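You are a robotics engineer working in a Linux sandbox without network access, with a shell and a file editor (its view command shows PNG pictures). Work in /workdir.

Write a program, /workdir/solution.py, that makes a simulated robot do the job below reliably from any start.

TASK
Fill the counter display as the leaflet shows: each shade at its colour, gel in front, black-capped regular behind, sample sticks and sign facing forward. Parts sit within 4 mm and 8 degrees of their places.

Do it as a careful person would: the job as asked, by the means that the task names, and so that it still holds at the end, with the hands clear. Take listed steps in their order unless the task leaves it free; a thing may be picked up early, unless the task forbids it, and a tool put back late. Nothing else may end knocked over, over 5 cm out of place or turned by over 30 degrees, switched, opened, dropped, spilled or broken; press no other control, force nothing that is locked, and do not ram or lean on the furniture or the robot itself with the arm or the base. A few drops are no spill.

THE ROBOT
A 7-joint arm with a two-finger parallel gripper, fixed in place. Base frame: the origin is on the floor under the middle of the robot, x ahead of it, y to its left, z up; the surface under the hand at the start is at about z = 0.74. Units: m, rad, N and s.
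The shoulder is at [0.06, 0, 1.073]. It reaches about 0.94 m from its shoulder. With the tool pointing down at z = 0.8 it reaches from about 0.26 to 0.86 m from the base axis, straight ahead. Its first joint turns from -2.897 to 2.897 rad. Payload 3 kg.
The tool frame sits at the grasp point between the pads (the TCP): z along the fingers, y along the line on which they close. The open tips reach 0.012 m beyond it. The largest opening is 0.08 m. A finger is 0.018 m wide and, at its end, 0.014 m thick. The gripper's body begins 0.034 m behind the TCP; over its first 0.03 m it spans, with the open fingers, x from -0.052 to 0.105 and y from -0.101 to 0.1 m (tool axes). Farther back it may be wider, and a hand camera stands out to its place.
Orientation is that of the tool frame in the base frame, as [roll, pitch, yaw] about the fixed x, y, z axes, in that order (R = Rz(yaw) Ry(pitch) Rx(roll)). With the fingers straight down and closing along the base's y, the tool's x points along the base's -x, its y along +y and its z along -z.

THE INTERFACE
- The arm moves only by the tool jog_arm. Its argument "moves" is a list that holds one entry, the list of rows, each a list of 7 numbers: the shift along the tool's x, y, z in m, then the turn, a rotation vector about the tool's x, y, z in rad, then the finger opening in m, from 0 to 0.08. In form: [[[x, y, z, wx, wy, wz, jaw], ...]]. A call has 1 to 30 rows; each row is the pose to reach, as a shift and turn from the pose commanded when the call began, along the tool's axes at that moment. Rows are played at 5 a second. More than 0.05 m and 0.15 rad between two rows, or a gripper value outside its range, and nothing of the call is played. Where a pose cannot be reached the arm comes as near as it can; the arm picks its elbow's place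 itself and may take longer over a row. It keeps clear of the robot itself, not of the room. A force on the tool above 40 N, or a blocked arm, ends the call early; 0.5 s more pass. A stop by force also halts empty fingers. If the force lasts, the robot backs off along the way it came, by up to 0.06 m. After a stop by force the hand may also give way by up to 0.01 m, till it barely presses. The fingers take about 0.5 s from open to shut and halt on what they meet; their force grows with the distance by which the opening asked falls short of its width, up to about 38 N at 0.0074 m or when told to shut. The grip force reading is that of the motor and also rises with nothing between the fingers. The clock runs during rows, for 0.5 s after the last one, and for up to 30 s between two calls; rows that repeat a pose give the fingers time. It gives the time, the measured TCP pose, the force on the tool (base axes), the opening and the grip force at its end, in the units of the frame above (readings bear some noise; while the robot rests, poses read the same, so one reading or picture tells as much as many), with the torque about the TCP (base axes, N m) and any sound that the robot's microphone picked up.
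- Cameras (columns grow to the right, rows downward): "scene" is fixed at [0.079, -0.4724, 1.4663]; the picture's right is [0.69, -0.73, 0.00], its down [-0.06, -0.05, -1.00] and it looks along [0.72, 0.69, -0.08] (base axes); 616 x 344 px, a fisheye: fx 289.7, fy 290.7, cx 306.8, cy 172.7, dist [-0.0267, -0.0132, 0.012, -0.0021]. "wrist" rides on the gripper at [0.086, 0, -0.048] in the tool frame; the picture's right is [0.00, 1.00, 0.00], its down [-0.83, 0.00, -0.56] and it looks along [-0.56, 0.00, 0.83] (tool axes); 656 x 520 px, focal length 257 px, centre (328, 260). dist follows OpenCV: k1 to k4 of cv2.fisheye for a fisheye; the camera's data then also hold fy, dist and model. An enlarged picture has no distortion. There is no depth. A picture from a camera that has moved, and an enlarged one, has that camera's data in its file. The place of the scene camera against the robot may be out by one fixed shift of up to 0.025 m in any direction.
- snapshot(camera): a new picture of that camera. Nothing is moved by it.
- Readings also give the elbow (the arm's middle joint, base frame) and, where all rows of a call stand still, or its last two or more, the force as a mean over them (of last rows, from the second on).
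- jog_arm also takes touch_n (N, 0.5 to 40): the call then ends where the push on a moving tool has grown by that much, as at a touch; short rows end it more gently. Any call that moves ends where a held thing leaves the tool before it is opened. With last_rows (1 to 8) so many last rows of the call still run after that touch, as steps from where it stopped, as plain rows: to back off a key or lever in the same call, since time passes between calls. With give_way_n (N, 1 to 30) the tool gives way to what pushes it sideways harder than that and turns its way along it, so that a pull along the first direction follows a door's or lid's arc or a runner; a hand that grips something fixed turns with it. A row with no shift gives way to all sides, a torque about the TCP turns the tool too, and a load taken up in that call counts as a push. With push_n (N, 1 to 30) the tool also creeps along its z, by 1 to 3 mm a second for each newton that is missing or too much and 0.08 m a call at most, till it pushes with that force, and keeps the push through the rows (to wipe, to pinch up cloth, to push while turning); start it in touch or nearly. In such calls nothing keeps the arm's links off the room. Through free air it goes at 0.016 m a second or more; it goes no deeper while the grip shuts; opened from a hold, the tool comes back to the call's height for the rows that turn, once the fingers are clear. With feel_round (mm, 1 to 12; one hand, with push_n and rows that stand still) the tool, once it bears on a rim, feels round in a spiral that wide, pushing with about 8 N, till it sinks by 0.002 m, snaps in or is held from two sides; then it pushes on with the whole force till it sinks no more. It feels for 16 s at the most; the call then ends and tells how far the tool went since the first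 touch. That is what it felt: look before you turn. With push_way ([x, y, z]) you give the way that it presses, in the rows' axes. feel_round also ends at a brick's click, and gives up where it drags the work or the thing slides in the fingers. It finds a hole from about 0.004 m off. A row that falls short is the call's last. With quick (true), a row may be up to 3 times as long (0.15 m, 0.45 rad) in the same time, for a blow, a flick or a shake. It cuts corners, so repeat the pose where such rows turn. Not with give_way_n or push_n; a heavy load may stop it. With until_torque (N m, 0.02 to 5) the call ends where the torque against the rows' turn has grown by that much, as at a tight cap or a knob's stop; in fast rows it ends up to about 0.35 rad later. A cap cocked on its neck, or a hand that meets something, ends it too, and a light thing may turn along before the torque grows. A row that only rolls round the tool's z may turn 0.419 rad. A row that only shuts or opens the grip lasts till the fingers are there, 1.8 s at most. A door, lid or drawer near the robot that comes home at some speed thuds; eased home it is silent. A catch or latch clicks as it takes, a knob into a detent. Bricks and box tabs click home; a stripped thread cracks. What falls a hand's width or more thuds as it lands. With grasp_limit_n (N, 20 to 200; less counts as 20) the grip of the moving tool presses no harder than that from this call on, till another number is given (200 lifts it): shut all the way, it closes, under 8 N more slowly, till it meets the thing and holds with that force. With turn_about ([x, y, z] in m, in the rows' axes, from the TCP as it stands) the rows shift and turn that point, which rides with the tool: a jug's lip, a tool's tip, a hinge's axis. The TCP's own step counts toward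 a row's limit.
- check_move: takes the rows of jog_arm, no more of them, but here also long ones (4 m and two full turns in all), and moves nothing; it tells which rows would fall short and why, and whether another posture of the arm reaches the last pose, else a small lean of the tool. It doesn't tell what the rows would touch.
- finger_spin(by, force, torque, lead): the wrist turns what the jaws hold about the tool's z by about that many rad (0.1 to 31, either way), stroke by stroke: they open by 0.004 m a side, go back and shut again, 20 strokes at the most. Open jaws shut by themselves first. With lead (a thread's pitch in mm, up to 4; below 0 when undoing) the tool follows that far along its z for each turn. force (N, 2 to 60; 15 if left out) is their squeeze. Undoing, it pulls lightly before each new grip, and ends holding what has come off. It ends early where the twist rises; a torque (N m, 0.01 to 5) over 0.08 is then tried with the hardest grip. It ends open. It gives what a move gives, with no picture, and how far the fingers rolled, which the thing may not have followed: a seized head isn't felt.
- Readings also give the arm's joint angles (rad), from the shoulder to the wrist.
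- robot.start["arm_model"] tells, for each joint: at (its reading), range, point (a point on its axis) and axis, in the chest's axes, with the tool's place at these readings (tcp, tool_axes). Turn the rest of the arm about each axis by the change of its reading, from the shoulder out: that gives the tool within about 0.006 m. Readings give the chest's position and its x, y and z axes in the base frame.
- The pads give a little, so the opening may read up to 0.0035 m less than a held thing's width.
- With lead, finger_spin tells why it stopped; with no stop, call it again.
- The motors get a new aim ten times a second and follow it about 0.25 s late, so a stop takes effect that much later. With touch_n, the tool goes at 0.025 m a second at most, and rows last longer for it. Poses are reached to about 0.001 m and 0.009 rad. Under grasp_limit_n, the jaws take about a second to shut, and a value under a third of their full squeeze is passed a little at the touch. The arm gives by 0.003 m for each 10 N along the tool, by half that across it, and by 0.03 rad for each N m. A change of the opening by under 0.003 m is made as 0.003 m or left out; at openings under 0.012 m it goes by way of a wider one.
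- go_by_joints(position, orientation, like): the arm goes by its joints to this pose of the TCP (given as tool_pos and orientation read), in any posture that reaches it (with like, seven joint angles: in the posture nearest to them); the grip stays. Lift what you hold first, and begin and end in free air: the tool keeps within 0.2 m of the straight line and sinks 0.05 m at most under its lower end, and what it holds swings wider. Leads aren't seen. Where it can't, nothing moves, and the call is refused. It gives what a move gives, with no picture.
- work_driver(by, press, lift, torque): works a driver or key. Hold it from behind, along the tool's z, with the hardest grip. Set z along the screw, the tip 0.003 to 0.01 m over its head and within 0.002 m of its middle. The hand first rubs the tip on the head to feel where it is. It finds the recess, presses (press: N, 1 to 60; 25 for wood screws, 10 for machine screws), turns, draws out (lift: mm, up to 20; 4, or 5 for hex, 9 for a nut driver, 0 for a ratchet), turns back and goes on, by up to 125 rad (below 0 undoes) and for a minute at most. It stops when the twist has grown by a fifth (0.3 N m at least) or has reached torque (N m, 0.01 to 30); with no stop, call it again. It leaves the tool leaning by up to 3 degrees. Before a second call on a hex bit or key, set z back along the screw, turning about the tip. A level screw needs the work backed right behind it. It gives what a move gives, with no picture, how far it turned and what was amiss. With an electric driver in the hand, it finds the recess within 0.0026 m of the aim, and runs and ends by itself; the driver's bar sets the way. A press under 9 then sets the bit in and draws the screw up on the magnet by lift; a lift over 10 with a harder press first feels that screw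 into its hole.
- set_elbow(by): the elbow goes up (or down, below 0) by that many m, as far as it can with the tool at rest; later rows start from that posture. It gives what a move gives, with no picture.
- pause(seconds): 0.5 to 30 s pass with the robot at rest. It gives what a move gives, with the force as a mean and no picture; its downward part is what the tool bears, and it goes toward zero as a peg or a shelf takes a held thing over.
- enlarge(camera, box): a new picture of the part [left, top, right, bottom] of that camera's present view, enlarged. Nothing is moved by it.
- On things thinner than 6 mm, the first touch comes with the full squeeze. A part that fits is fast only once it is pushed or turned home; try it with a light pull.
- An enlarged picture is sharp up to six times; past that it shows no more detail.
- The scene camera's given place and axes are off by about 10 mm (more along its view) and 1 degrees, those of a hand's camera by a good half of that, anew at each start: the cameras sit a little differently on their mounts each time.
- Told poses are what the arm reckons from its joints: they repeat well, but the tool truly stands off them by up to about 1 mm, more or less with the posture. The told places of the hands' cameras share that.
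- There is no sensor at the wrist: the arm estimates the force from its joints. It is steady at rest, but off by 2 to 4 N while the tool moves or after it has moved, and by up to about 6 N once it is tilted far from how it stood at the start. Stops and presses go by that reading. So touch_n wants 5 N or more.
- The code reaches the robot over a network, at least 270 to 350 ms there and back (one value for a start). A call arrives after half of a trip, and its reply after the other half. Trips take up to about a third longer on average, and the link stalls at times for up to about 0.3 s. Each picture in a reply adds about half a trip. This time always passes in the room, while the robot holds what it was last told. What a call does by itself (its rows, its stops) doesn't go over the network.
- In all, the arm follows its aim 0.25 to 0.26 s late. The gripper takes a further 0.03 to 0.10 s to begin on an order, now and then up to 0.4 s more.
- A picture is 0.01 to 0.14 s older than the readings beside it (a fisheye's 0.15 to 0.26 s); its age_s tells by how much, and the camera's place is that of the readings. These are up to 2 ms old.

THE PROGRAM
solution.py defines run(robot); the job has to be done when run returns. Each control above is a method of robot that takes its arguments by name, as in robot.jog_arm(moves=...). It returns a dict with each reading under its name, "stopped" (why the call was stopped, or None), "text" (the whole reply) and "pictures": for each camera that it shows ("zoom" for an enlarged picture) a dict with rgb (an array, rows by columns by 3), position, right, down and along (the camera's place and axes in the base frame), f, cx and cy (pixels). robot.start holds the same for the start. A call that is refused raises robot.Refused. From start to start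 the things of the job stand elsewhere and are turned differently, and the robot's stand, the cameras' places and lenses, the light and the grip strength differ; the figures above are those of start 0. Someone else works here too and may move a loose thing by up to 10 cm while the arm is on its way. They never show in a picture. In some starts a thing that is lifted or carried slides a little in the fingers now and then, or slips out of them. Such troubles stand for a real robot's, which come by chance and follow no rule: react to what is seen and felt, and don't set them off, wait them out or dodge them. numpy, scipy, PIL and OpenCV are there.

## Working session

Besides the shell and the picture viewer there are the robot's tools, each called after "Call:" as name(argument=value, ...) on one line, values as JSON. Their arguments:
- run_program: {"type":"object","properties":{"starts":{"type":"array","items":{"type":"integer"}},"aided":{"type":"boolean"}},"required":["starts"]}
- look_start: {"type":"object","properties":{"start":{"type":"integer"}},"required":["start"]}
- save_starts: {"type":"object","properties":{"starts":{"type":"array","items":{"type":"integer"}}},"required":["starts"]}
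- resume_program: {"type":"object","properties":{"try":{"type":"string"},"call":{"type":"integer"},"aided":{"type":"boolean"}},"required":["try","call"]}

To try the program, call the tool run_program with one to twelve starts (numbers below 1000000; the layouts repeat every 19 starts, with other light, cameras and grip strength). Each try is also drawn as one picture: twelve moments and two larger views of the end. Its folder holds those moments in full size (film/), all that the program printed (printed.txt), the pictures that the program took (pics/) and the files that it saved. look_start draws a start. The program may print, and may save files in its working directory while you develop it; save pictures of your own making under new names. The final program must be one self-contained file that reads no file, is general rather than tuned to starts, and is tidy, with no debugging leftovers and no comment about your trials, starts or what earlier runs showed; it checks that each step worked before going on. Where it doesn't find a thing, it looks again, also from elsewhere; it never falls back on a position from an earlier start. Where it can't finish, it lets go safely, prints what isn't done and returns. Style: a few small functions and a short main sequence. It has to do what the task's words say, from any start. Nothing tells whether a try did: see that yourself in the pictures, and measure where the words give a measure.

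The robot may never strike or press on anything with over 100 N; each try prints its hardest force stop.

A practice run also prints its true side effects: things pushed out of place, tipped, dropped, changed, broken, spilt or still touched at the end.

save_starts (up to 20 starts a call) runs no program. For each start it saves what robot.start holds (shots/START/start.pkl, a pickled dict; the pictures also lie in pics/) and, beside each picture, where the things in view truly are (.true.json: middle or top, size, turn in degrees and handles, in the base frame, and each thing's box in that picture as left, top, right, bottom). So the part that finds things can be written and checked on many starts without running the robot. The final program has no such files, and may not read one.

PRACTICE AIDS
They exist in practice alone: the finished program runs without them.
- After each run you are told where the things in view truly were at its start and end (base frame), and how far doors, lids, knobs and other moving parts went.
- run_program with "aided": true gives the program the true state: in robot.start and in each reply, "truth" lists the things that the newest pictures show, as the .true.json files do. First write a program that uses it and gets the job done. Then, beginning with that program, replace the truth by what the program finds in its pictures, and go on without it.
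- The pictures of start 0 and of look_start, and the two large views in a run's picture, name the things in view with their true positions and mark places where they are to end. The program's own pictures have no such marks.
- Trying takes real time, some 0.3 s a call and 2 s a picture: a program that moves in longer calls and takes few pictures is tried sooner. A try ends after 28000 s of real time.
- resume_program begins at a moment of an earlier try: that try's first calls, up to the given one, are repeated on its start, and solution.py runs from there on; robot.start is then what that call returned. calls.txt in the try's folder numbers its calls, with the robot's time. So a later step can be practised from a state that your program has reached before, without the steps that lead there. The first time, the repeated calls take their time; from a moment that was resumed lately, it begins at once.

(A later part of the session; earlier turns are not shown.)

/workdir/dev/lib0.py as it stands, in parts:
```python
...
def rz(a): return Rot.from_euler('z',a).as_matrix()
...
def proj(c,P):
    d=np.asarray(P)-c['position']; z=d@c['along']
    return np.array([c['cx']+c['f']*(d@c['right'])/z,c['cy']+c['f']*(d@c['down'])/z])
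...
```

Call:
run_program(starts=[0,2,3,6,7,8,9,12,13,14,17,18], aided=true)

```text
start 0: the program ran to its end; ended at 35 s after 21 calls; force stops 0; side effects: none; picture: runs/006_start0/film.png
truly, at the start (base frame, m): stepped counter display middle [0.541, 0.413, 0.774], turned -45.0 degrees; pink gel tester middle [0.54, 0.128, 0.779], turned 71.0 degrees; pink regular tester middle [0.442, 0.605, 0.79], turned -45.0 degrees; pink sample stick middle [0.803, 0.353, 0.798], turned -45.0 degrees; orange gel tester middle [0.624, 0.144, 0.779], turned 80.0 degrees; orange regular tester middle [0.281, 0.678, 0.756], turned -133.0 degrees; orange sample stick middle [0.48, 0.675, 0.798], turned -45.0 degrees; yellow gel tester middle [0.318, 0.392, 0.779], turned -21.0 degrees; yellow regular tester middle [0.721, 0.101, 0.782], turned -115.0 degrees; yellow sample stick middle [0.833, 0.322, 0.798], turned -45.0 degrees; green gel tester middle [0.385, 0.672, 0.787], turned -132.0 degrees; green regular tester middle [0.776, 0.27, 0.79], turned -62.0 degrees; green sample stick middle [0.511, 0.645, 0.798], turned -45.0 degrees; blue gel tester middle [0.396, 0.559, 0.787], turned -62.0 degrees; blue regular tester middle [0.722, 0.326, 0.79], turned -131.0 degrees; blue sample stick middle [0.45, 0.706, 0.798], turned -45.0 degrees
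truly, at the end (base frame, m): stepped counter display middle [0.541, 0.413, 0.774], turned -45.0 degrees; pink gel tester middle [0.54, 0.128, 0.779], turned 71.0 degrees; pink regular tester middle [0.442, 0.605, 0.79], turned -45.0 degrees; pink sample stick middle [0.803, 0.353, 0.798], turned -45.0 degrees; orange gel tester middle [0.624, 0.144, 0.779], turned 80.0 degrees; orange regular tester middle [0.281, 0.678, 0.756], turned -133.0 degrees; yellow gel tester middle [0.318, 0.392, 0.779], turned -21.0 degrees; yellow regular tester middle [0.721, 0.101, 0.782], turned -115.0 degrees; yellow sample stick middle [0.833, 0.322, 0.798], turned -45.0 degrees; green gel tester middle [0.385, 0.672, 0.787], turned -132.0 degrees; green regular tester middle [0.776, 0.27, 0.79], turned -62.0 degrees; green sample stick middle [0.511, 0.645, 0.798], turned -45.0 degrees; blue gel tester middle [0.396, 0.559, 0.787], turned -62.0 degrees; blue regular tester middle [0.722, 0.326, 0.79], turned -131.0 degrees; blue sample stick middle [0.45, 0.706, 0.798], turned -45.0 degrees; purple gel tester middle [0.305, 0.557, 0.787], turned -28.0 degrees

start 2: the program ran to its end; ended at 36 s after 21 calls; force stops 0; side effects: none; picture: runs/006_start2/film.png
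truly, at the start (base frame, m): stepped counter display middle [0.541, 0.413, 0.774], turned -45.0 degrees; pink gel tester middle [0.636, 0.209, 0.787], turned -151.0 degrees; pink regular tester middle [0.442, 0.605, 0.79], turned -45.0 degrees; pink sample stick middle [0.803, 0.353, 0.798], turned -45.0 degrees; orange gel tester middle [0.795, 0.169, 0.779], turned -135.0 degrees; orange regular tester middle [0.351, 0.603, 0.79], turned -11.0 degrees; orange sample stick middle [0.48, 0.675, 0.798], turned -45.0 degrees; yellow gel tester middle [0.334, 0.429, 0.779], turned 165.0 degrees; yellow regular tester middle [0.722, 0.108, 0.782], turned -11.0 degrees; yellow sample stick middle [0.833, 0.322, 0.798], turned -45.0 degrees; green gel tester middle [0.336, 0.71, 0.761], turned -131.0 degrees; green regular tester middle [0.831, 0.207, 0.782], turned -30.0 degrees; green sample stick middle [0.511, 0.645, 0.798], turned -45.0 degrees; blue gel tester middle [0.396, 0.559, 0.787], turned -62.0 degrees; blue regular tester middle [0.732, 0.315, 0.79], turned -28.0 degrees; blue sample stick middle [0.45, 0.706, 0.798], turned -45.0 degrees
truly, at the end (base frame, m): stepped counter display middle [0.541, 0.413, 0.774], turned -45.0 degrees; pink gel tester middle [0.636, 0.209, 0.787], turned -151.0 degrees; pink regular tester middle [0.442, 0.605, 0.79], turned -45.0 degrees; pink sample stick middle [0.803, 0.353, 0.798], turned -45.0 degrees; orange gel tester middle [0.795, 0.169, 0.779], turned -135.0 degrees; orange regular tester middle [0.351, 0.603, 0.79], turned -11.0 degrees; orange sample stick middle [0.48, 0.675, 0.798], turned -45.0 degrees; yellow gel tester middle [0.334, 0.429, 0.779], turned 165.0 degrees; yellow regular tester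 middle [0.722, 0.108, 0.782], turned -11.0 degrees; yellow sample stick middle [0.833, 0.322, 0.798], turned -45.0 degrees; green gel tester middle [0.336, 0.71, 0.761], turned -131.0 degrees; green regular tester middle [0.831, 0.207, 0.782], turned -30.0 degrees; green sample stick middle [0.511, 0.645, 0.798], turned -45.0 degrees; blue gel tester middle [0.396, 0.559, 0.787], turned -62.0 degrees; blue regular tester middle [0.732, 0.315, 0.79], turned -28.0 degrees; blue sample stick middle [0.45, 0.706, 0.798], turned -45.0 degrees

start 3: the program ran to its end; ended at 35 s after 21 calls; force stops 0; side effects: none; picture: runs/006_start3/film.png
truly, at the start (base frame, m): stepped counter display middle [0.541, 0.413, 0.774], turned -45.0 degrees; pink gel tester middle [0.608, 0.136, 0.779], turned -62.0 degrees; pink regular tester middle [0.442, 0.605, 0.79], turned -45.0 degrees; pink sample stick middle [0.803, 0.353, 0.798], turned -45.0 degrees; orange gel tester middle [0.729, 0.11, 0.779], turned 3.0 degrees; orange regular tester middle [0.296, 0.682, 0.754], turned 9.0 degrees; orange sample stick middle [0.48, 0.675, 0.798], turned -45.0 degrees; yellow gel tester middle [0.305, 0.403, 0.779], turned -94.0 degrees; yellow regular tester middle [0.67, 0.081, 0.782], turned -96.0 degrees; yellow sample stick middle [0.833, 0.322, 0.798], turned -45.0 degrees; green gel tester middle [0.418, 0.667, 0.787], turned 84.0 degrees; green regular tester middle [0.776, 0.27, 0.79], turned -62.0 degrees; green sample stick middle [0.511, 0.645, 0.798], turned -45.0 degrees; blue gel tester middle [0.396, 0.559, 0.787], turned -62.0 degrees; blue regular tester middle [0.732, 0.315, 0.79], turned -28.0 degrees; blue sample stick middle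 [0.45, 0.706, 0.798], turned -45.0 degrees
truly, at the end (base frame, m): stepped counter display middle [0.541, 0.413, 0.774], turned -45.0 degrees; pink gel tester middle [0.608, 0.136, 0.779], turned -62.0 degrees; pink regular tester middle [0.442, 0.605, 0.79], turned -45.0 degrees; pink sample stick middle [0.803, 0.353, 0.798], turned -45.0 degrees; orange gel tester middle [0.729, 0.11, 0.779], turned 3.0 degrees; orange regular tester middle [0.296, 0.682, 0.754], turned 9.0 degrees; orange sample stick middle [0.48, 0.675, 0.798], turned -45.0 degrees; yellow gel tester middle [0.305, 0.403, 0.779], turned -94.0 degrees; yellow regular tester middle [0.67, 0.081, 0.782], turned -96.0 degrees; yellow sample stick middle [0.833, 0.322, 0.798], turned -45.0 degrees; green gel tester middle [0.418, 0.667, 0.787], turned 84.0 degrees; green regular tester middle [0.776, 0.27, 0.79], turned -62.0 degrees; green sample stick middle [0.511, 0.645, 0.798], turned -45.0 degrees; blue gel tester middle [0.396, 0.559, 0.787], turned -62.0 degrees; blue regular tester middle [0.732, 0.315, 0.79], turned -28.0 degrees; blue sample stick middle [0.45, 0.706, 0.798], turned -45.0 degrees

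start 6: the program ran to its end; ended at 35 s after 21 calls; force stops 0; side effects: none; picture: runs/006_start6/film.png
truly, at the start (base frame, m): stepped counter display middle [0.625, -0.14, 0.774], turned -90.0 degrees; pink gel tester middle [0.448, -0.386, 0.779], turned -134.0 degrees; pink regular tester middle [0.69, 0.065, 0.79], turned -90.0 degrees; pink sample stick middle [0.767, -0.368, 0.798], turned -90.0 degrees; orange gel tester middle [0.629, -0.43, 0.787], turned -95.0 degrees; orange regular tester middle [0.464, 0.007, 0.782], turned 105.0 degrees; orange sample stick middle [0.767, 0.088, 0.798], turned -90.0 degrees; yellow gel tester middle [0.56, 0.065, 0.787], turned -124.0 degrees; yellow regular tester middle [0.554, -0.513, 0.756], turned -179.0 degrees; yellow sample stick middle [0.767, -0.411, 0.798], turned -90.0 degrees; green gel tester middle [0.734, 0.227, 0.756], turned -1.0 degrees; green regular tester middle [0.689, -0.429, 0.79], turned 24.0 degrees; green sample stick middle [0.767, 0.045, 0.798], turned -90.0 degrees; blue gel tester middle [0.625, 0.065, 0.787], turned -107.0 degrees; blue regular tester middle [0.69, -0.345, 0.79], turned -73.0 degrees; blue sample stick middle [0.767, 0.131, 0.798], turned -90.0 degrees
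truly, at the end (base frame, m): stepped counter display middle [0.625, -0.14, 0.774], turned -90.0 degrees; pink gel tester middle [0.448, -0.386, 0.779], turned -134.0 degrees; pink regular tester middle [0.69, 0.065, 0.79], turned -90.0 degrees; pink sample stick middle [0.767, -0.368, 0.798], turned -90.0 degrees; orange gel tester middle [0.629, -0.43, 0.787], turned -95.0 degrees; orange regular tester middle [0.464, 0.007, 0.782], turned 105.0 degrees; yellow gel tester middle [0.56, 0.065, 0.787], turned -124.0 degrees; yellow regular tester middle [0.554, -0.513, 0.756], turned -179.0 degrees; yellow sample stick middle [0.767, -0.411, 0.798], turned -90.0 degrees; green gel tester middle [0.734, 0.227, 0.756], turned -1.0 degrees; green regular tester middle [0.689, -0.429, 0.79], turned 24.0 degrees; blue gel tester middle [0.625, 0.065, 0.787], turned -107.0 degrees; blue regular tester middle [0.69, -0.345, 0.79], turned -73.0 degrees; purple gel tester middle [0.538, 0.13, 0.787], turned 152.0 degrees; purple regular tester middle [0.55, -0.343, 0.79], turned -70.0 degrees; purple sample stick middle [0.767, -0.325, 0.798], turned -90.0 degrees

start 7: the program ran to its end; ended at 35 s after 21 calls; force stops 0; side effects: none; picture: runs/006_start7/film.png
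truly, at the start (base frame, m): stepped counter display middle [0.541, 0.413, 0.774], turned -45.0 degrees; pink gel tester middle [0.686, 0.269, 0.787], turned -45.0 degrees; pink regular tester middle [0.442, 0.605, 0.79], turned -45.0 degrees; pink sample stick middle [0.803, 0.353, 0.798], turned -45.0 degrees; orange gel tester middle [0.673, 0.061, 0.755], turned 37.0 degrees; orange regular tester middle [0.333, 0.53, 0.79], turned 17.0 degrees; orange sample stick middle [0.48, 0.675, 0.798], turned -45.0 degrees; yellow gel tester middle [0.292, 0.402, 0.779], turned -101.0 degrees; yellow regular tester middle [0.737, 0.1, 0.782], turned 21.0 degrees; yellow sample stick middle [0.833, 0.322, 0.798], turned -45.0 degrees; green gel tester middle [0.397, 0.649, 0.787], turned -79.0 degrees; green regular tester middle [0.776, 0.27, 0.79], turned -62.0 degrees; green sample stick middle [0.511, 0.645, 0.798], turned -45.0 degrees; blue gel tester middle [0.396, 0.559, 0.787], turned -62.0 degrees; blue regular tester middle [0.732, 0.315, 0.79], turned -28.0 degrees; blue sample stick middle [0.45, 0.706, 0.798], turned -45.0 degrees
truly, at the end (base frame, m): stepped counter display middle [0.541, 0.413, 0.774], turned -45.0 degrees; pink gel tester middle [0.686, 0.269, 0.787], turned -45.0 degrees; pink regular tester middle [0.442, 0.605, 0.79], turned -45.0 degrees; pink sample stick middle [0.803, 0.353, 0.798], turned -45.0 degrees; orange gel tester middle [0.673, 0.061, 0.755], turned 37.0 degrees; orange regular tester middle [0.333, 0.53, 0.79], turned 17.0 degrees; orange sample stick middle [0.48, 0.675, 0.798], turned -45.0 degrees; yellow gel tester middle [0.292, 0.402, 0.779], turned -101.0 degrees; yellow regular tester middle [0.737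, 0.1, 0.782], turned 21.0 degrees; yellow sample stick middle [0.833, 0.322, 0.798], turned -45.0 degrees; green gel tester middle [0.397, 0.649, 0.787], turned -79.0 degrees; green regular tester middle [0.776, 0.27, 0.79], turned -62.0 degrees; green sample stick middle [0.511, 0.645, 0.798], turned -45.0 degrees; blue gel tester middle [0.396, 0.559, 0.787], turned -62.0 degrees; blue regular tester middle [0.732, 0.315, 0.79], turned -28.0 degrees; blue sample stick middle [0.45, 0.706, 0.798], turned -45.0 degrees

start 8: the program ran to its end; ended at 35 s after 21 calls; force stops 0; side effects: none; picture: runs/006_start8/film.png
truly, at the start (base frame, m): stepped counter display middle [0.541, 0.413, 0.774], turned -45.0 degrees; pink gel tester middle [0.686, 0.269, 0.787], turned -45.0 degrees; pink regular tester middle [0.442, 0.605, 0.79], turned -45.0 degrees; pink sample stick middle [0.803, 0.353, 0.798], turned -45.0 degrees; orange gel tester middle [0.759, 0.133, 0.779], turned 27.0 degrees; orange regular tester middle [0.351, 0.603, 0.79], turned -11.0 degrees; orange sample stick middle [0.48, 0.675, 0.798], turned -45.0 degrees; yellow gel tester middle [0.38, 0.537, 0.787], turned -162.0 degrees; yellow regular tester middle [0.703, 0.087, 0.782], turned 142.0 degrees; yellow sample stick middle [0.833, 0.322, 0.798], turned -45.0 degrees; green gel tester middle [0.397, 0.649, 0.787], turned -79.0 degrees; green regular tester middle [0.841, 0.178, 0.754], turned 61.0 degrees; green sample stick middle [0.511, 0.645, 0.798], turned -45.0 degrees; blue gel tester middle [0.324, 0.412, 0.779], turned 110.0 degrees; blue regular tester middle [0.766, 0.289, 0.79], turned 88.0 degrees; blue sample stick middle [0.45, 0.706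, 0.798], turned -45.0 degrees
truly, at the end (base frame, m): stepped counter display middle [0.541, 0.413, 0.774], turned -45.0 degrees; pink gel tester middle [0.686, 0.269, 0.787], turned -45.0 degrees; pink regular tester middle [0.442, 0.605, 0.79], turned -45.0 degrees; pink sample stick middle [0.803, 0.353, 0.798], turned -45.0 degrees; orange gel tester middle [0.759, 0.133, 0.779], turned 27.0 degrees; orange regular tester middle [0.351, 0.603, 0.79], turned -11.0 degrees; orange sample stick middle [0.48, 0.675, 0.798], turned -45.0 degrees; yellow gel tester middle [0.38, 0.537, 0.787], turned -162.0 degrees; yellow regular tester middle [0.703, 0.087, 0.782], turned 142.0 degrees; yellow sample stick middle [0.833, 0.322, 0.798], turned -45.0 degrees; green gel tester middle [0.397, 0.649, 0.787], turned -79.0 degrees; green regular tester middle [0.841, 0.178, 0.754], turned 61.0 degrees; green sample stick middle [0.511, 0.645, 0.798], turned -45.0 degrees; blue gel tester middle [0.324, 0.412, 0.779], turned 110.0 degrees; blue regular tester middle [0.766, 0.289, 0.79], turned 88.0 degrees; blue sample stick middle [0.45, 0.706, 0.798], turned -45.0 degrees

start 9: the program ran to its end; ended at 36 s after 21 calls; force stops 0; side effects: none; picture: runs/006_start9/film.png
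truly, at the start (base frame, m): stepped counter display middle [0.625, -0.09, 0.774], turned -90.0 degrees; pink gel tester middle [0.412, -0.296, 0.779], turned -126.0 degrees; pink regular tester middle [0.69, 0.115, 0.79], turned -90.0 degrees; pink sample stick middle [0.767, -0.318, 0.798], turned -90.0 degrees; orange gel tester middle [0.625, -0.358, 0.787], turned -124.0 degrees; orange regular tester middle [0.626, 0.197, 0.79], turned 15.0 degrees; orange sample stick middle [0.767, 0.138, 0.798], turned -90.0 degrees; yellow gel tester middle [0.56, 0.115, 0.787], turned -124.0 degrees; yellow regular tester middle [0.508, -0.439, 0.782], turned -64.0 degrees; yellow sample stick middle [0.767, -0.361, 0.798], turned -90.0 degrees; green gel tester middle [0.741, 0.279, 0.756], turned 178.0 degrees; green regular tester middle [0.693, -0.423, 0.782], turned -167.0 degrees; green sample stick middle [0.767, 0.095, 0.798], turned -90.0 degrees; blue gel tester middle [0.625, 0.115, 0.787], turned -107.0 degrees; blue regular tester middle [0.69, -0.295, 0.79], turned -73.0 degrees; blue sample stick middle [0.767, 0.181, 0.798], turned -90.0 degrees
truly, at the end (base frame, m): stepped counter display middle [0.625, -0.09, 0.774], turned -90.0 degrees; pink gel tester middle [0.412, -0.296, 0.779], turned -126.0 degrees; pink sample stick middle [0.767, -0.318, 0.798], turned -90.0 degrees; orange gel tester middle [0.625, -0.358, 0.787], turned -124.0 degrees; orange regular tester middle [0.626, 0.197, 0.79], turned 15.0 degrees; yellow gel tester middle [0.56, 0.115, 0.787], turned -124.0 degrees; yellow regular tester middle [0.508, -0.439, 0.782], turned -64.0 degrees; yellow sample stick middle [0.767, -0.361, 0.798], turned -90.0 degrees; green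 regular tester middle [0.693, -0.423, 0.782], turned -167.0 degrees; blue gel tester middle [0.625, 0.115, 0.787], turned -107.0 degrees; blue regular tester middle [0.69, -0.295, 0.79], turned -73.0 degrees; purple gel tester middle [0.559, 0.279, 0.756], turned 2.0 degrees; purple regular tester middle [0.547, -0.325, 0.79], turned -75.0 degrees; purple sample stick middle [0.767, -0.275, 0.798], turned -90.0 degrees; green header sign middle [0.777, -0.09, 0.818], turned -90.0 degrees; purple t-shirt middle [0.837, -0.547, 0.788], its own corners (two of the hem, then the upper outer ends) [[0.743, -0.555, 0.747], [0.848, -0.528, 0.746], [0.757, -0.677, 0.756], [0.768, -0.487, 0.745]], the middle of its top edge [0.948, -0.58, 0.748], 12% lying open

start 12: the program ran to its end; ended at 34 s after 21 calls; force stops 0; side effects: none; picture: runs/006_start12/film.png
truly, at the start (base frame, m): stepped counter display middle [0.378, -0.505, 0.774], turned -135.0 degrees; pink gel tester middle [0.233, -0.651, 0.787], turned -135.0 degrees; pink regular tester middle [0.569, -0.407, 0.79], turned -135.0 degrees; pink sample stick middle [0.318, -0.767, 0.798], turned -135.0 degrees; orange gel tester middle [0.011, -0.585, 0.779], turned -92.0 degrees; orange regular tester middle [0.585, -0.337, 0.79], turned 129.0 degrees; orange sample stick middle [0.64, -0.445, 0.798], turned -135.0 degrees; yellow gel tester middle [0.362, -0.272, 0.779], turned 115.0 degrees; yellow regular tester middle [0.073, -0.573, 0.756], turned 46.0 degrees; yellow sample stick middle [0.287, -0.798, 0.798], turned -135.0 degrees; green gel tester middle [0.644, -0.354, 0.787], turned -52.0 degrees; green regular tester middle [0.187, -0.78, 0.782], turned 27.0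 degrees; green sample stick middle [0.61, -0.475, 0.798], turned -135.0 degrees; blue gel tester middle [0.515, -0.335, 0.787], turned 142.0 degrees; blue regular tester middle [0.279, -0.696, 0.79], turned -118.0 degrees; blue sample stick middle [0.67, -0.414, 0.798], turned -135.0 degrees
truly, at the end (base frame, m): stepped counter display middle [0.378, -0.505, 0.774], turned -135.0 degrees; pink gel tester middle [0.233, -0.651, 0.787], turned -135.0 degrees; pink sample stick middle [0.318, -0.767, 0.798], turned -135.0 degrees; orange gel tester middle [0.011, -0.585, 0.779], turned -92.0 degrees; yellow regular tester middle [0.073, -0.573, 0.756], turned 46.0 degrees; yellow sample stick middle [0.287, -0.798, 0.798], turned -135.0 degrees; green regular tester middle [0.187, -0.78, 0.782], turned 27.0 degrees; blue regular tester middle [0.279, -0.696, 0.79], turned -118.0 degrees; purple sample stick middle [0.348, -0.737, 0.798], turned -135.0 degrees; green header sign middle [0.486, -0.613, 0.818], turned -135.0 degrees; purple t-shirt middle [0.205, -0.979, 0.788], its own corners (two of the hem, then the upper outer ends) [[0.132, -0.918, 0.747], [0.226, -0.973, 0.746], [0.056, -1.014, 0.756], [0.198, -0.888, 0.745]], the middle of its top edge [0.26, -1.08, 0.748], 12% lying open; white shirt basket middle [0.194, -1.001, 0.782], turned -135.0 degrees; tester parts board middle [0.407, -0.534, 0.752], turned -135.0 degrees

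start 13: the program ran to its end; ended at 36 s after 21 calls; force stops 0; side effects: none; picture: runs/006_start13/film.png
truly, at the start (base frame, m): stepped counter display middle [0.625, -0.09, 0.774], turned -90.0 degrees; pink gel tester middle [0.436, -0.28, 0.779], turned -116.0 degrees; pink regular tester middle [0.69, 0.115, 0.79], turned -90.0 degrees; pink sample stick middle [0.767, -0.318, 0.798], turned -90.0 degrees; orange gel tester middle [0.431, -0.345, 0.779], turned 65.0 degrees; orange regular tester middle [0.574, 0.172, 0.79], turned 21.0 degrees; orange sample stick middle [0.767, 0.138, 0.798], turned -90.0 degrees; yellow gel tester middle [0.651, 0.188, 0.787], turned 17.0 degrees; yellow regular tester middle [0.618, -0.388, 0.79], turned 12.0 degrees; yellow sample stick middle [0.767, -0.361, 0.798], turned -90.0 degrees; green gel tester middle [0.727, 0.192, 0.787], turned -63.0 degrees; green regular tester middle [0.67, -0.455, 0.756], turned -178.0 degrees; blue gel tester middle [0.586, 0.109, 0.787], turned 175.0 degrees; blue regular tester middle [0.69, -0.295, 0.79], turned -73.0 degrees; blue sample stick middle [0.767, 0.181, 0.798], turned -90.0 degrees; purple gel tester middle [0.443, 0.072, 0.779], turned 15.0 degrees
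truly, at the end (base frame, m): stepped counter display middle [0.625, -0.09, 0.774], turned -90.0 degrees; pink gel tester middle [0.436, -0.28, 0.779], turned -116.0 degrees; pink regular tester middle [0.69, 0.115, 0.79], turned -90.0 degrees; pink sample stick middle [0.767, -0.318, 0.798], turned -90.0 degrees; orange gel tester middle [0.431, -0.345, 0.779], turned 65.0 degrees; orange regular tester middle [0.574, 0.172, 0.79], turned 21.0 degrees; orange sample stick middle [0.767, 0.138, 0.798], turned -90.0 degrees; yellow gel tester middle [0.651, 0.188, 0.787], turned 17.0 degrees; yellow regular tester middle [0.618, -0.388, 0.79], turned 12.0 degrees; yellow sample stick middle [0.767, -0.361, 0.798], turned -90.0 degrees; green gel tester middle [0.727, 0.192, 0.787], turned -63.0 degrees; green regular tester middle [0.67, -0.455, 0.756], turned -178.0 degrees; blue gel tester middle [0.586, 0.109, 0.787], turned 175.0 degrees; blue regular tester middle [0.69, -0.295, 0.79], turned -73.0 degrees; blue sample stick middle [0.767, 0.181, 0.798], turned -90.0 degrees; purple gel tester middle [0.443, 0.072, 0.779], turned 15.0 degrees

start 14: the program ran to its end; ended at 35 s after 21 calls; force stops 0; side effects: none; picture: runs/006_start14/film.png
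truly, at the start (base frame, m): stepped counter display middle [0.24, 0.625, 0.774], turned 0.0 degrees; pink gel tester middle [0.433, 0.532, 0.787], turned -81.0 degrees; pink regular tester middle [0.035, 0.69, 0.79], turned 0.0 degrees; pink sample stick middle [0.468, 0.767, 0.798], turned 0.0 degrees; orange gel tester middle [0.608, 0.561, 0.779], turned 131.0 degrees; orange regular tester middle [-0.028, 0.625, 0.79], turned 34.0 degrees; orange sample stick middle [0.012, 0.767, 0.798], turned 0.0 degrees; yellow gel tester middle [0.029, 0.529, 0.787], turned -159.0 degrees; yellow regular tester middle [0.557, 0.481, 0.782], turned 30.0 degrees; yellow sample stick middle [0.511, 0.767, 0.798], turned 0.0 degrees; green gel tester middle [-0.043, 0.692, 0.787], turned -148.0 degrees; green regular tester middle [0.603, 0.688, 0.756], turned -89.0 degrees; green sample stick middle [0.055, 0.767, 0.798], turned 0.0 degrees; blue gel tester middle [0.079, 0.452, 0.755], turned 5.0 degrees; blue regular tester middle [0.445, 0.69, 0.79], turned 17.0 degrees; blue sample stick middle [-0.031, 0.767, 0.798], turned 0.0 degrees
truly, at the end (base frame, m): stepped counter display middle [0.24, 0.625, 0.774], turned 0.0 degrees; pink gel tester middle [0.433, 0.532, 0.787], turned -81.0 degrees; pink regular tester middle [0.035, 0.69, 0.79], turned 0.0 degrees; pink sample stick middle [0.468, 0.767, 0.798], turned 0.0 degrees; orange gel tester middle [0.608, 0.561, 0.779], turned 131.0 degrees; orange regular tester middle [-0.028, 0.625, 0.79], turned 34.0 degrees; orange sample stick middle [0.012, 0.767, 0.798], turned 0.0 degrees; yellow gel tester middle [0.029, 0.529, 0.787], turned -159.0 degrees; yellow regular tester middle [0.557, 0.481, 0.782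], turned 30.0 degrees; yellow sample stick middle [0.511, 0.767, 0.798], turned 0.0 degrees; green gel tester middle [-0.043, 0.692, 0.787], turned -148.0 degrees; green regular tester middle [0.603, 0.688, 0.756], turned -89.0 degrees; green sample stick middle [0.055, 0.767, 0.798], turned 0.0 degrees; blue gel tester middle [0.079, 0.452, 0.755], turned 5.0 degrees; blue regular tester middle [0.445, 0.69, 0.79], turned 17.0 degrees; blue sample stick middle [-0.031, 0.767, 0.798], turned 0.0 degrees

start 17: the program ran to its end; ended at 35 s after 21 calls; force stops 0; side effects: none; picture: runs/006_start17/film.png
truly, at the start (base frame, m): stepped counter display middle [0.625, -0.09, 0.774], turned -90.0 degrees; pink gel tester middle [0.625, -0.295, 0.787], turned -90.0 degrees; pink regular tester middle [0.69, 0.115, 0.79], turned -90.0 degrees; pink sample stick middle [0.767, -0.318, 0.798], turned -90.0 degrees; orange gel tester middle [0.625, -0.358, 0.787], turned -124.0 degrees; orange regular tester middle [0.614, 0.191, 0.79], turned -101.0 degrees; orange sample stick middle [0.767, 0.138, 0.798], turned -90.0 degrees; yellow gel tester middle [0.437, 0.08, 0.779], turned 169.0 degrees; yellow regular tester middle [0.619, -0.47, 0.782], turned -91.0 degrees; yellow sample stick middle [0.767, -0.361, 0.798], turned -90.0 degrees; green gel tester middle [0.715, 0.266, 0.756], turned 179.0 degrees; green regular tester middle [0.69, -0.358, 0.79], turned -107.0 degrees; green sample stick middle [0.767, 0.095, 0.798], turned -90.0 degrees; blue gel tester middle [0.625, 0.115, 0.787], turned -107.0 degrees; blue regular tester middle [0.69, -0.295, 0.79], turned -73.0 degrees; blue sample stick middle [0.767, 0.181, 0.798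], turned -90.0 degrees
truly, at the end (base frame, m): stepped counter display middle [0.625, -0.09, 0.774], turned -90.0 degrees; pink gel tester middle [0.625, -0.295, 0.787], turned -90.0 degrees; pink regular tester middle [0.69, 0.115, 0.79], turned -90.0 degrees; pink sample stick middle [0.767, -0.318, 0.798], turned -90.0 degrees; orange gel tester middle [0.625, -0.358, 0.787], turned -124.0 degrees; orange regular tester middle [0.614, 0.191, 0.79], turned -101.0 degrees; orange sample stick middle [0.767, 0.138, 0.798], turned -90.0 degrees; yellow gel tester middle [0.437, 0.08, 0.779], turned 169.0 degrees; yellow regular tester middle [0.619, -0.47, 0.782], turned -91.0 degrees; yellow sample stick middle [0.767, -0.361, 0.798], turned -90.0 degrees; green gel tester middle [0.715, 0.266, 0.756], turned 179.0 degrees; green regular tester middle [0.69, -0.358, 0.79], turned -107.0 degrees; green sample stick middle [0.767, 0.095, 0.798], turned -90.0 degrees; blue gel tester middle [0.625, 0.115, 0.787], turned -107.0 degrees; blue regular tester middle [0.69, -0.295, 0.79], turned -73.0 degrees; blue sample stick middle [0.767, 0.181, 0.798], turned -90.0 degrees

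start 18: the program ran to its end; ended at 35 s after 21 calls; force stops 0; side effects: none; picture: runs/006_start18/film.png
truly, at the start (base frame, m): stepped counter display middle [0.541, 0.413, 0.774], turned -45.0 degrees; pink gel tester middle [0.568, 0.176, 0.779], turned -26.0 degrees; pink regular tester middle [0.442, 0.605, 0.79], turned -45.0 degrees; pink sample stick middle [0.803, 0.353, 0.798], turned -45.0 degrees; orange gel tester middle [0.744, 0.068, 0.779], turned -79.0 degrees; orange regular tester middle [0.32, 0.543, 0.79], turned -29.0 degrees; orange sample stick middle [0.48, 0.675, 0.798], turned -45.0 degrees; yellow gel tester middle [0.441, 0.254, 0.779], turned 35.0 degrees; yellow regular tester middle [0.621, 0.098, 0.756], turned 135.0 degrees; yellow sample stick middle [0.833, 0.322, 0.798], turned -45.0 degrees; green gel tester middle [0.396, 0.675, 0.787], turned 172.0 degrees; green regular tester middle [0.849, 0.188, 0.754], turned 4.0 degrees; green sample stick middle [0.511, 0.645, 0.798], turned -45.0 degrees; blue gel tester middle [0.396, 0.559, 0.787], turned -62.0 degrees; blue regular tester middle [0.732, 0.315, 0.79], turned -28.0 degrees; blue sample stick middle [0.45, 0.706, 0.798], turned -45.0 degrees
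truly, at the end (base frame, m): stepped counter display middle [0.541, 0.413, 0.774], turned -45.0 degrees; pink gel tester middle [0.568, 0.176, 0.779], turned -26.0 degrees; pink regular tester middle [0.442, 0.605, 0.79], turned -45.0 degrees; pink sample stick middle [0.803, 0.353, 0.798], turned -45.0 degrees; orange gel tester middle [0.744, 0.068, 0.779], turned -79.0 degrees; orange regular tester middle [0.32, 0.543, 0.79], turned -29.0 degrees; orange sample stick middle [0.48, 0.675, 0.798], turned -45.0 degrees; yellow gel tester middle [0.441, 0.254, 0.779], turned 35.0 degrees; yellow regular tester middle [0.621, 0.098, 0.756], turned 135.0 degrees; yellow sample stick middle [0.833, 0.322, 0.798], turned -45.0 degrees; green gel tester middle [0.396, 0.675, 0.787], turned 172.0 degrees; green regular tester middle [0.849, 0.188, 0.754], turned 4.0 degrees; green sample stick middle [0.511, 0.645, 0.798], turned -45.0 degrees; blue gel tester middle [0.396, 0.559, 0.787], turned -62.0 degrees; blue regular tester middle [0.732, 0.315, 0.79], turned -28.0 degrees; blue sample stick middle [0.45, 0.706, 0.798], turned -45.0 degrees
```

```bash
cd /workdir
python3 - <<'E'
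import pickle,numpy as np
from PIL import Image
ims=[]
for s,k in((0,0),(2,0),(3,0),(6,0),(9,0),(17,0),(6,1),(7,1),(8,1),(13,1),(14,1),(18,1)):
    d=pickle.load(open(f'runs/006_start{s}/out.pkl','rb'))
    z=[r for n,r in d['out'] if n=='surz'][k]['pictures']['zoom']['rgb'][::-1,::-1]
    ims.append(np.array(Image.fromarray(z).resize((492,390))))
Image.fromarray(np.vstack([np.hstack(ims[i:i+4]) for i in(0,4,8)])).save('dev/m.png')
E
```

```text
(no output)
```

View /workdir/dev/m.png

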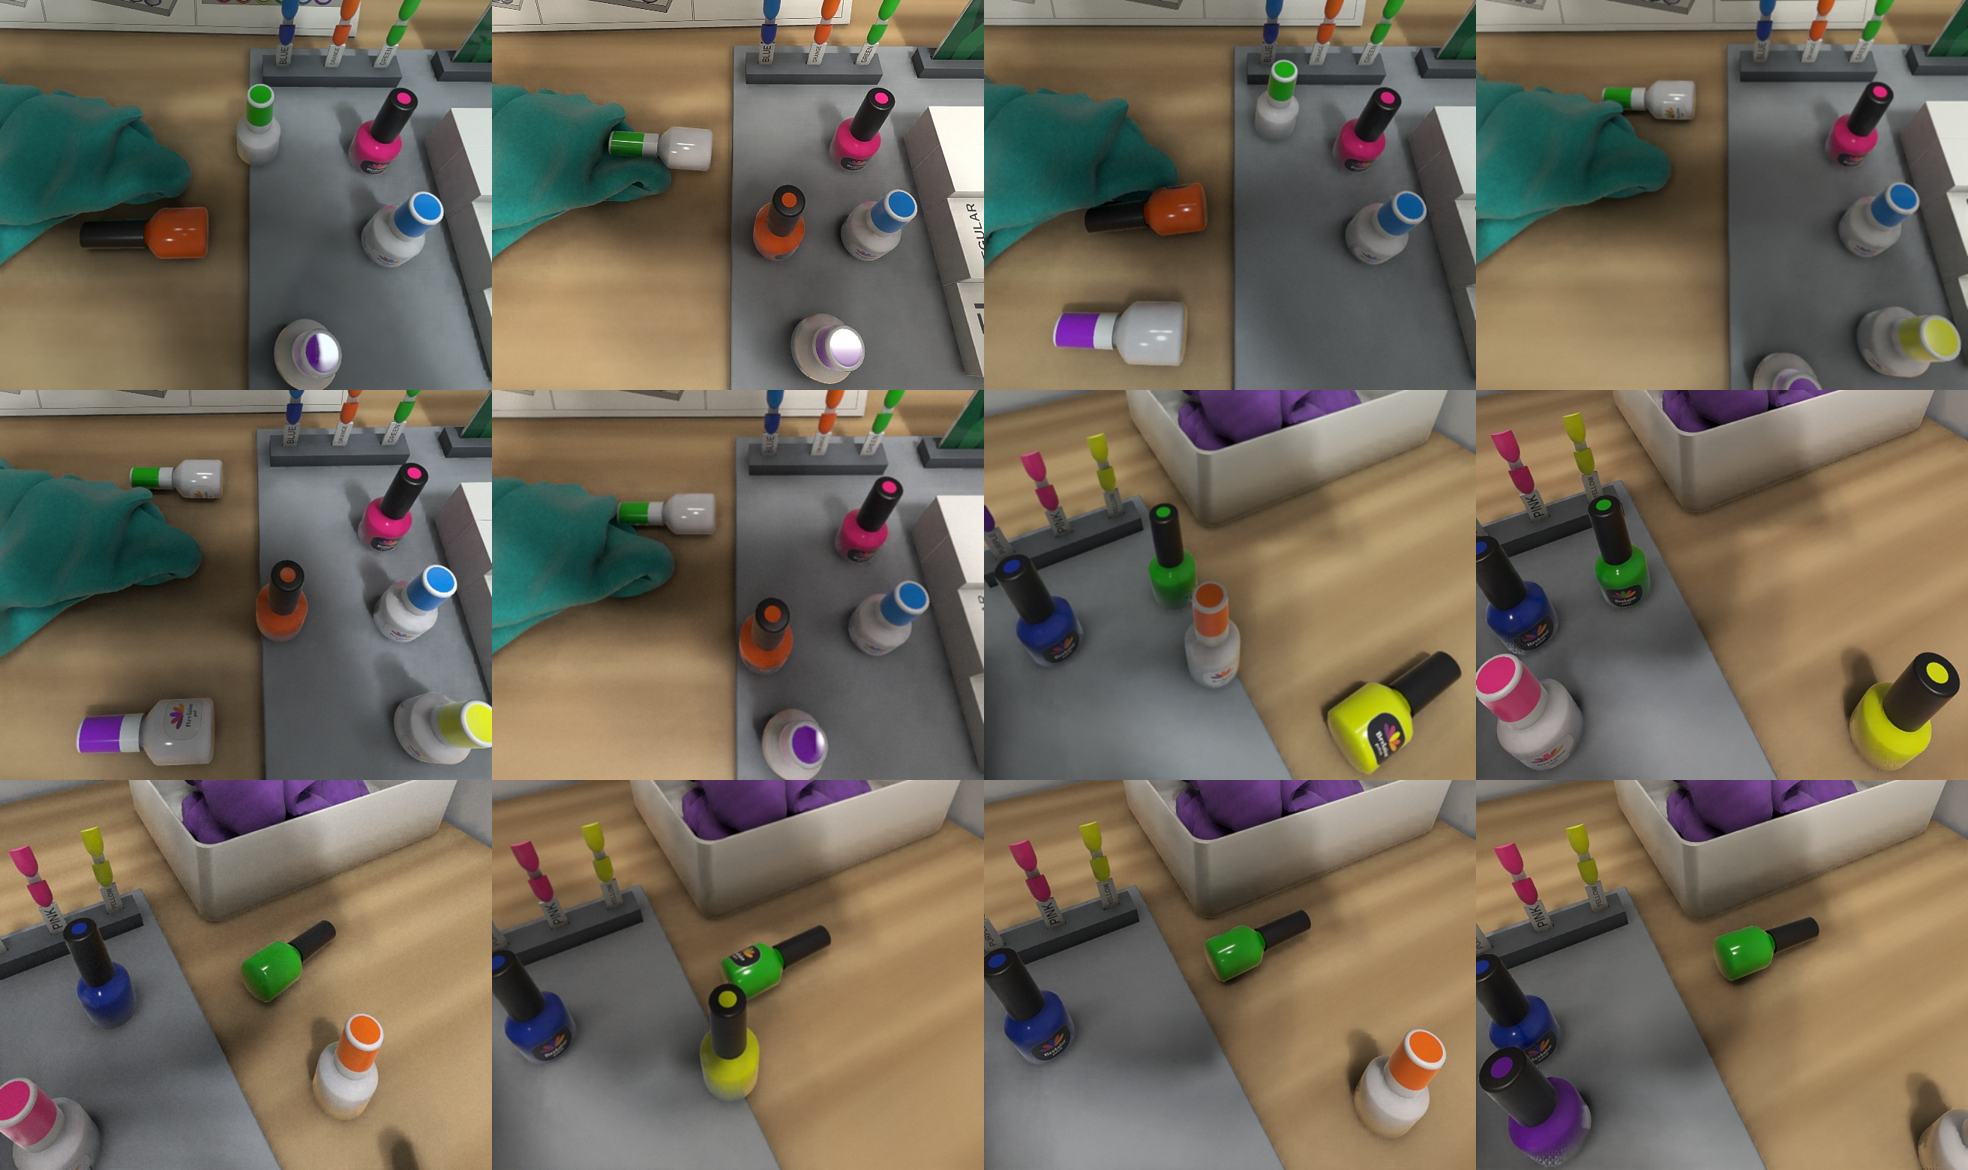

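```bash
cd /workdir; cat > dev/cols.py <<'E'
import sys,glob; sys.path.insert(0,'dev')
from lib0 import *
def hsv(c): 
    h=cv2.cvtColor(np.float32([[c]])/255,cv2.COLOR_RGB2HSV)[0,0]; return '%3.0f/%2.0f/%2.0f'%(h[0],h[1]*99,h[2]*99)
def at(c,P,r=2):
    u,v=proj(c,P).astype(int)
    if not(r<=u<656-r and r<=v<520-r): return np.zeros(3)
    return np.median(c['rgb'][v-r:v+r+1,u-r:u+r+1].reshape(-1,3),0)
for f in sorted(glob.glob('runs/006_start*/out.pkl')):
    d=pickle.load(open(f,'rb')); D=d['D']; c0=np.array(D['centre']); c0[2]=0; W=lambda x,y,z:c0+rz(np.radians(D['yaw']))@np.array([x,y,z])
    c=d['out'][0][1]['pictures']['zoom']
    w=at(c,W(0.05,0.055,0.8)); g=w.mean()/w
    ws=[at(r['pictures']['zoom'],W(0.05,0.055,0.8)) for n,r in d['out'][:4]]
    print(f[9:16],[x.astype(int).tolist() for x in ws[:3]],' '.join(hsv(at(c,W((i-2.5)*0.044,0.0415,0.8),1)*g) for i in range(6)),'wood',end=' ')
    s=[r for n,r in d['out'] if n=='sur'][2]['pictures']['wrist']; print(hsv(at(s,W(0,-0.15,0.74))*g),hsv(at(s,W(0.1,-0.25,0.74))*g),hsv(at(s,W(0.1,-0.25,0.74))))
E
python3 dev/cols.py
```

```text
start0/ [[186, 192, 187], [132, 135, 129], [207, 215, 210]] 334/72/73  21/79/68  62/74/67 117/72/56 211/74/86 273/55/81 wood  33/33/54  32/30/78  38/29/77
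start12 [[223, 222, 220], [182, 182, 180], [214, 215, 211]] 335/13/93   8/ 7/83  67/ 4/81 123/ 2/98 228/ 2/98 320/ 1/97 wood  35/32/70  34/28/89  34/29/90
start13 [[206, 198, 186], [149, 143, 132], [247, 239, 224]] 334/72/73  20/80/72  63/79/68 116/73/65 208/81/93 276/73/90 wood  34/34/57  32/30/78  32/37/82
start14 [[192, 186, 177], [129, 124, 116], [210, 205, 195]] 332/74/73  22/86/70  63/87/62 117/81/61 207/84/84 277/76/81 wood  36/32/61  33/29/80  33/35/83
start17 [[216, 211, 203], [139, 133, 127], [254, 248, 241]] 333/68/73  19/74/71  63/68/69 117/65/67 215/44/96 273/38/94 wood  34/30/75  32/28/94  32/33/96
start18 [[188, 183, 171], [141, 135, 124], [255, 255, 243]] 340/57/68  16/68/67  63/58/66 116/64/53 210/74/80 276/71/85 wood  31/32/54  31/31/73  32/38/76
start2/ [[190, 186, 175], [156, 150, 139], [251, 247, 236]] 335/68/69  20/80/68  61/63/65 115/62/53 215/36/88 251/ 5/90 wood  34/31/65  33/29/85  34/34/88
start3/ [[180, 182, 174], [132, 133, 126], [206, 211, 207]] 333/72/73  18/74/70  63/70/69 116/71/55 211/73/82 272/63/89 wood  35/31/57  35/27/81  39/29/82
start6/ [[200, 200, 192], [145, 143, 134], [212, 214, 206]] 333/73/73  21/84/72  62/86/66 117/79/64 207/84/91 277/75/87 wood  35/32/69  37/27/91  39/30/92
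start7/ [[225, 218, 211], [146, 139, 130], [214, 207, 198]] 333/70/71  19/75/67  61/58/67 116/46/68 211/43/92 262/ 9/102 wood  33/35/57  34/30/92  32/34/95
start8/ [[202, 199, 193], [138, 136, 130], [255, 255, 254]] 330/ 7/69  14/55/70  64/51/69 118/60/57 209/73/88 282/69/87 wood  35/31/65  32/29/84  32/32/85
start9/ [[227, 230, 226], [40, 112, 183], [237, 241, 236]]   5/ 6/72  20/ 5/67  42/ 2/68 340/ 1/79  42/ 0/97 323/ 1/99 wood  33/34/60  33/28/92  36/29/92
```

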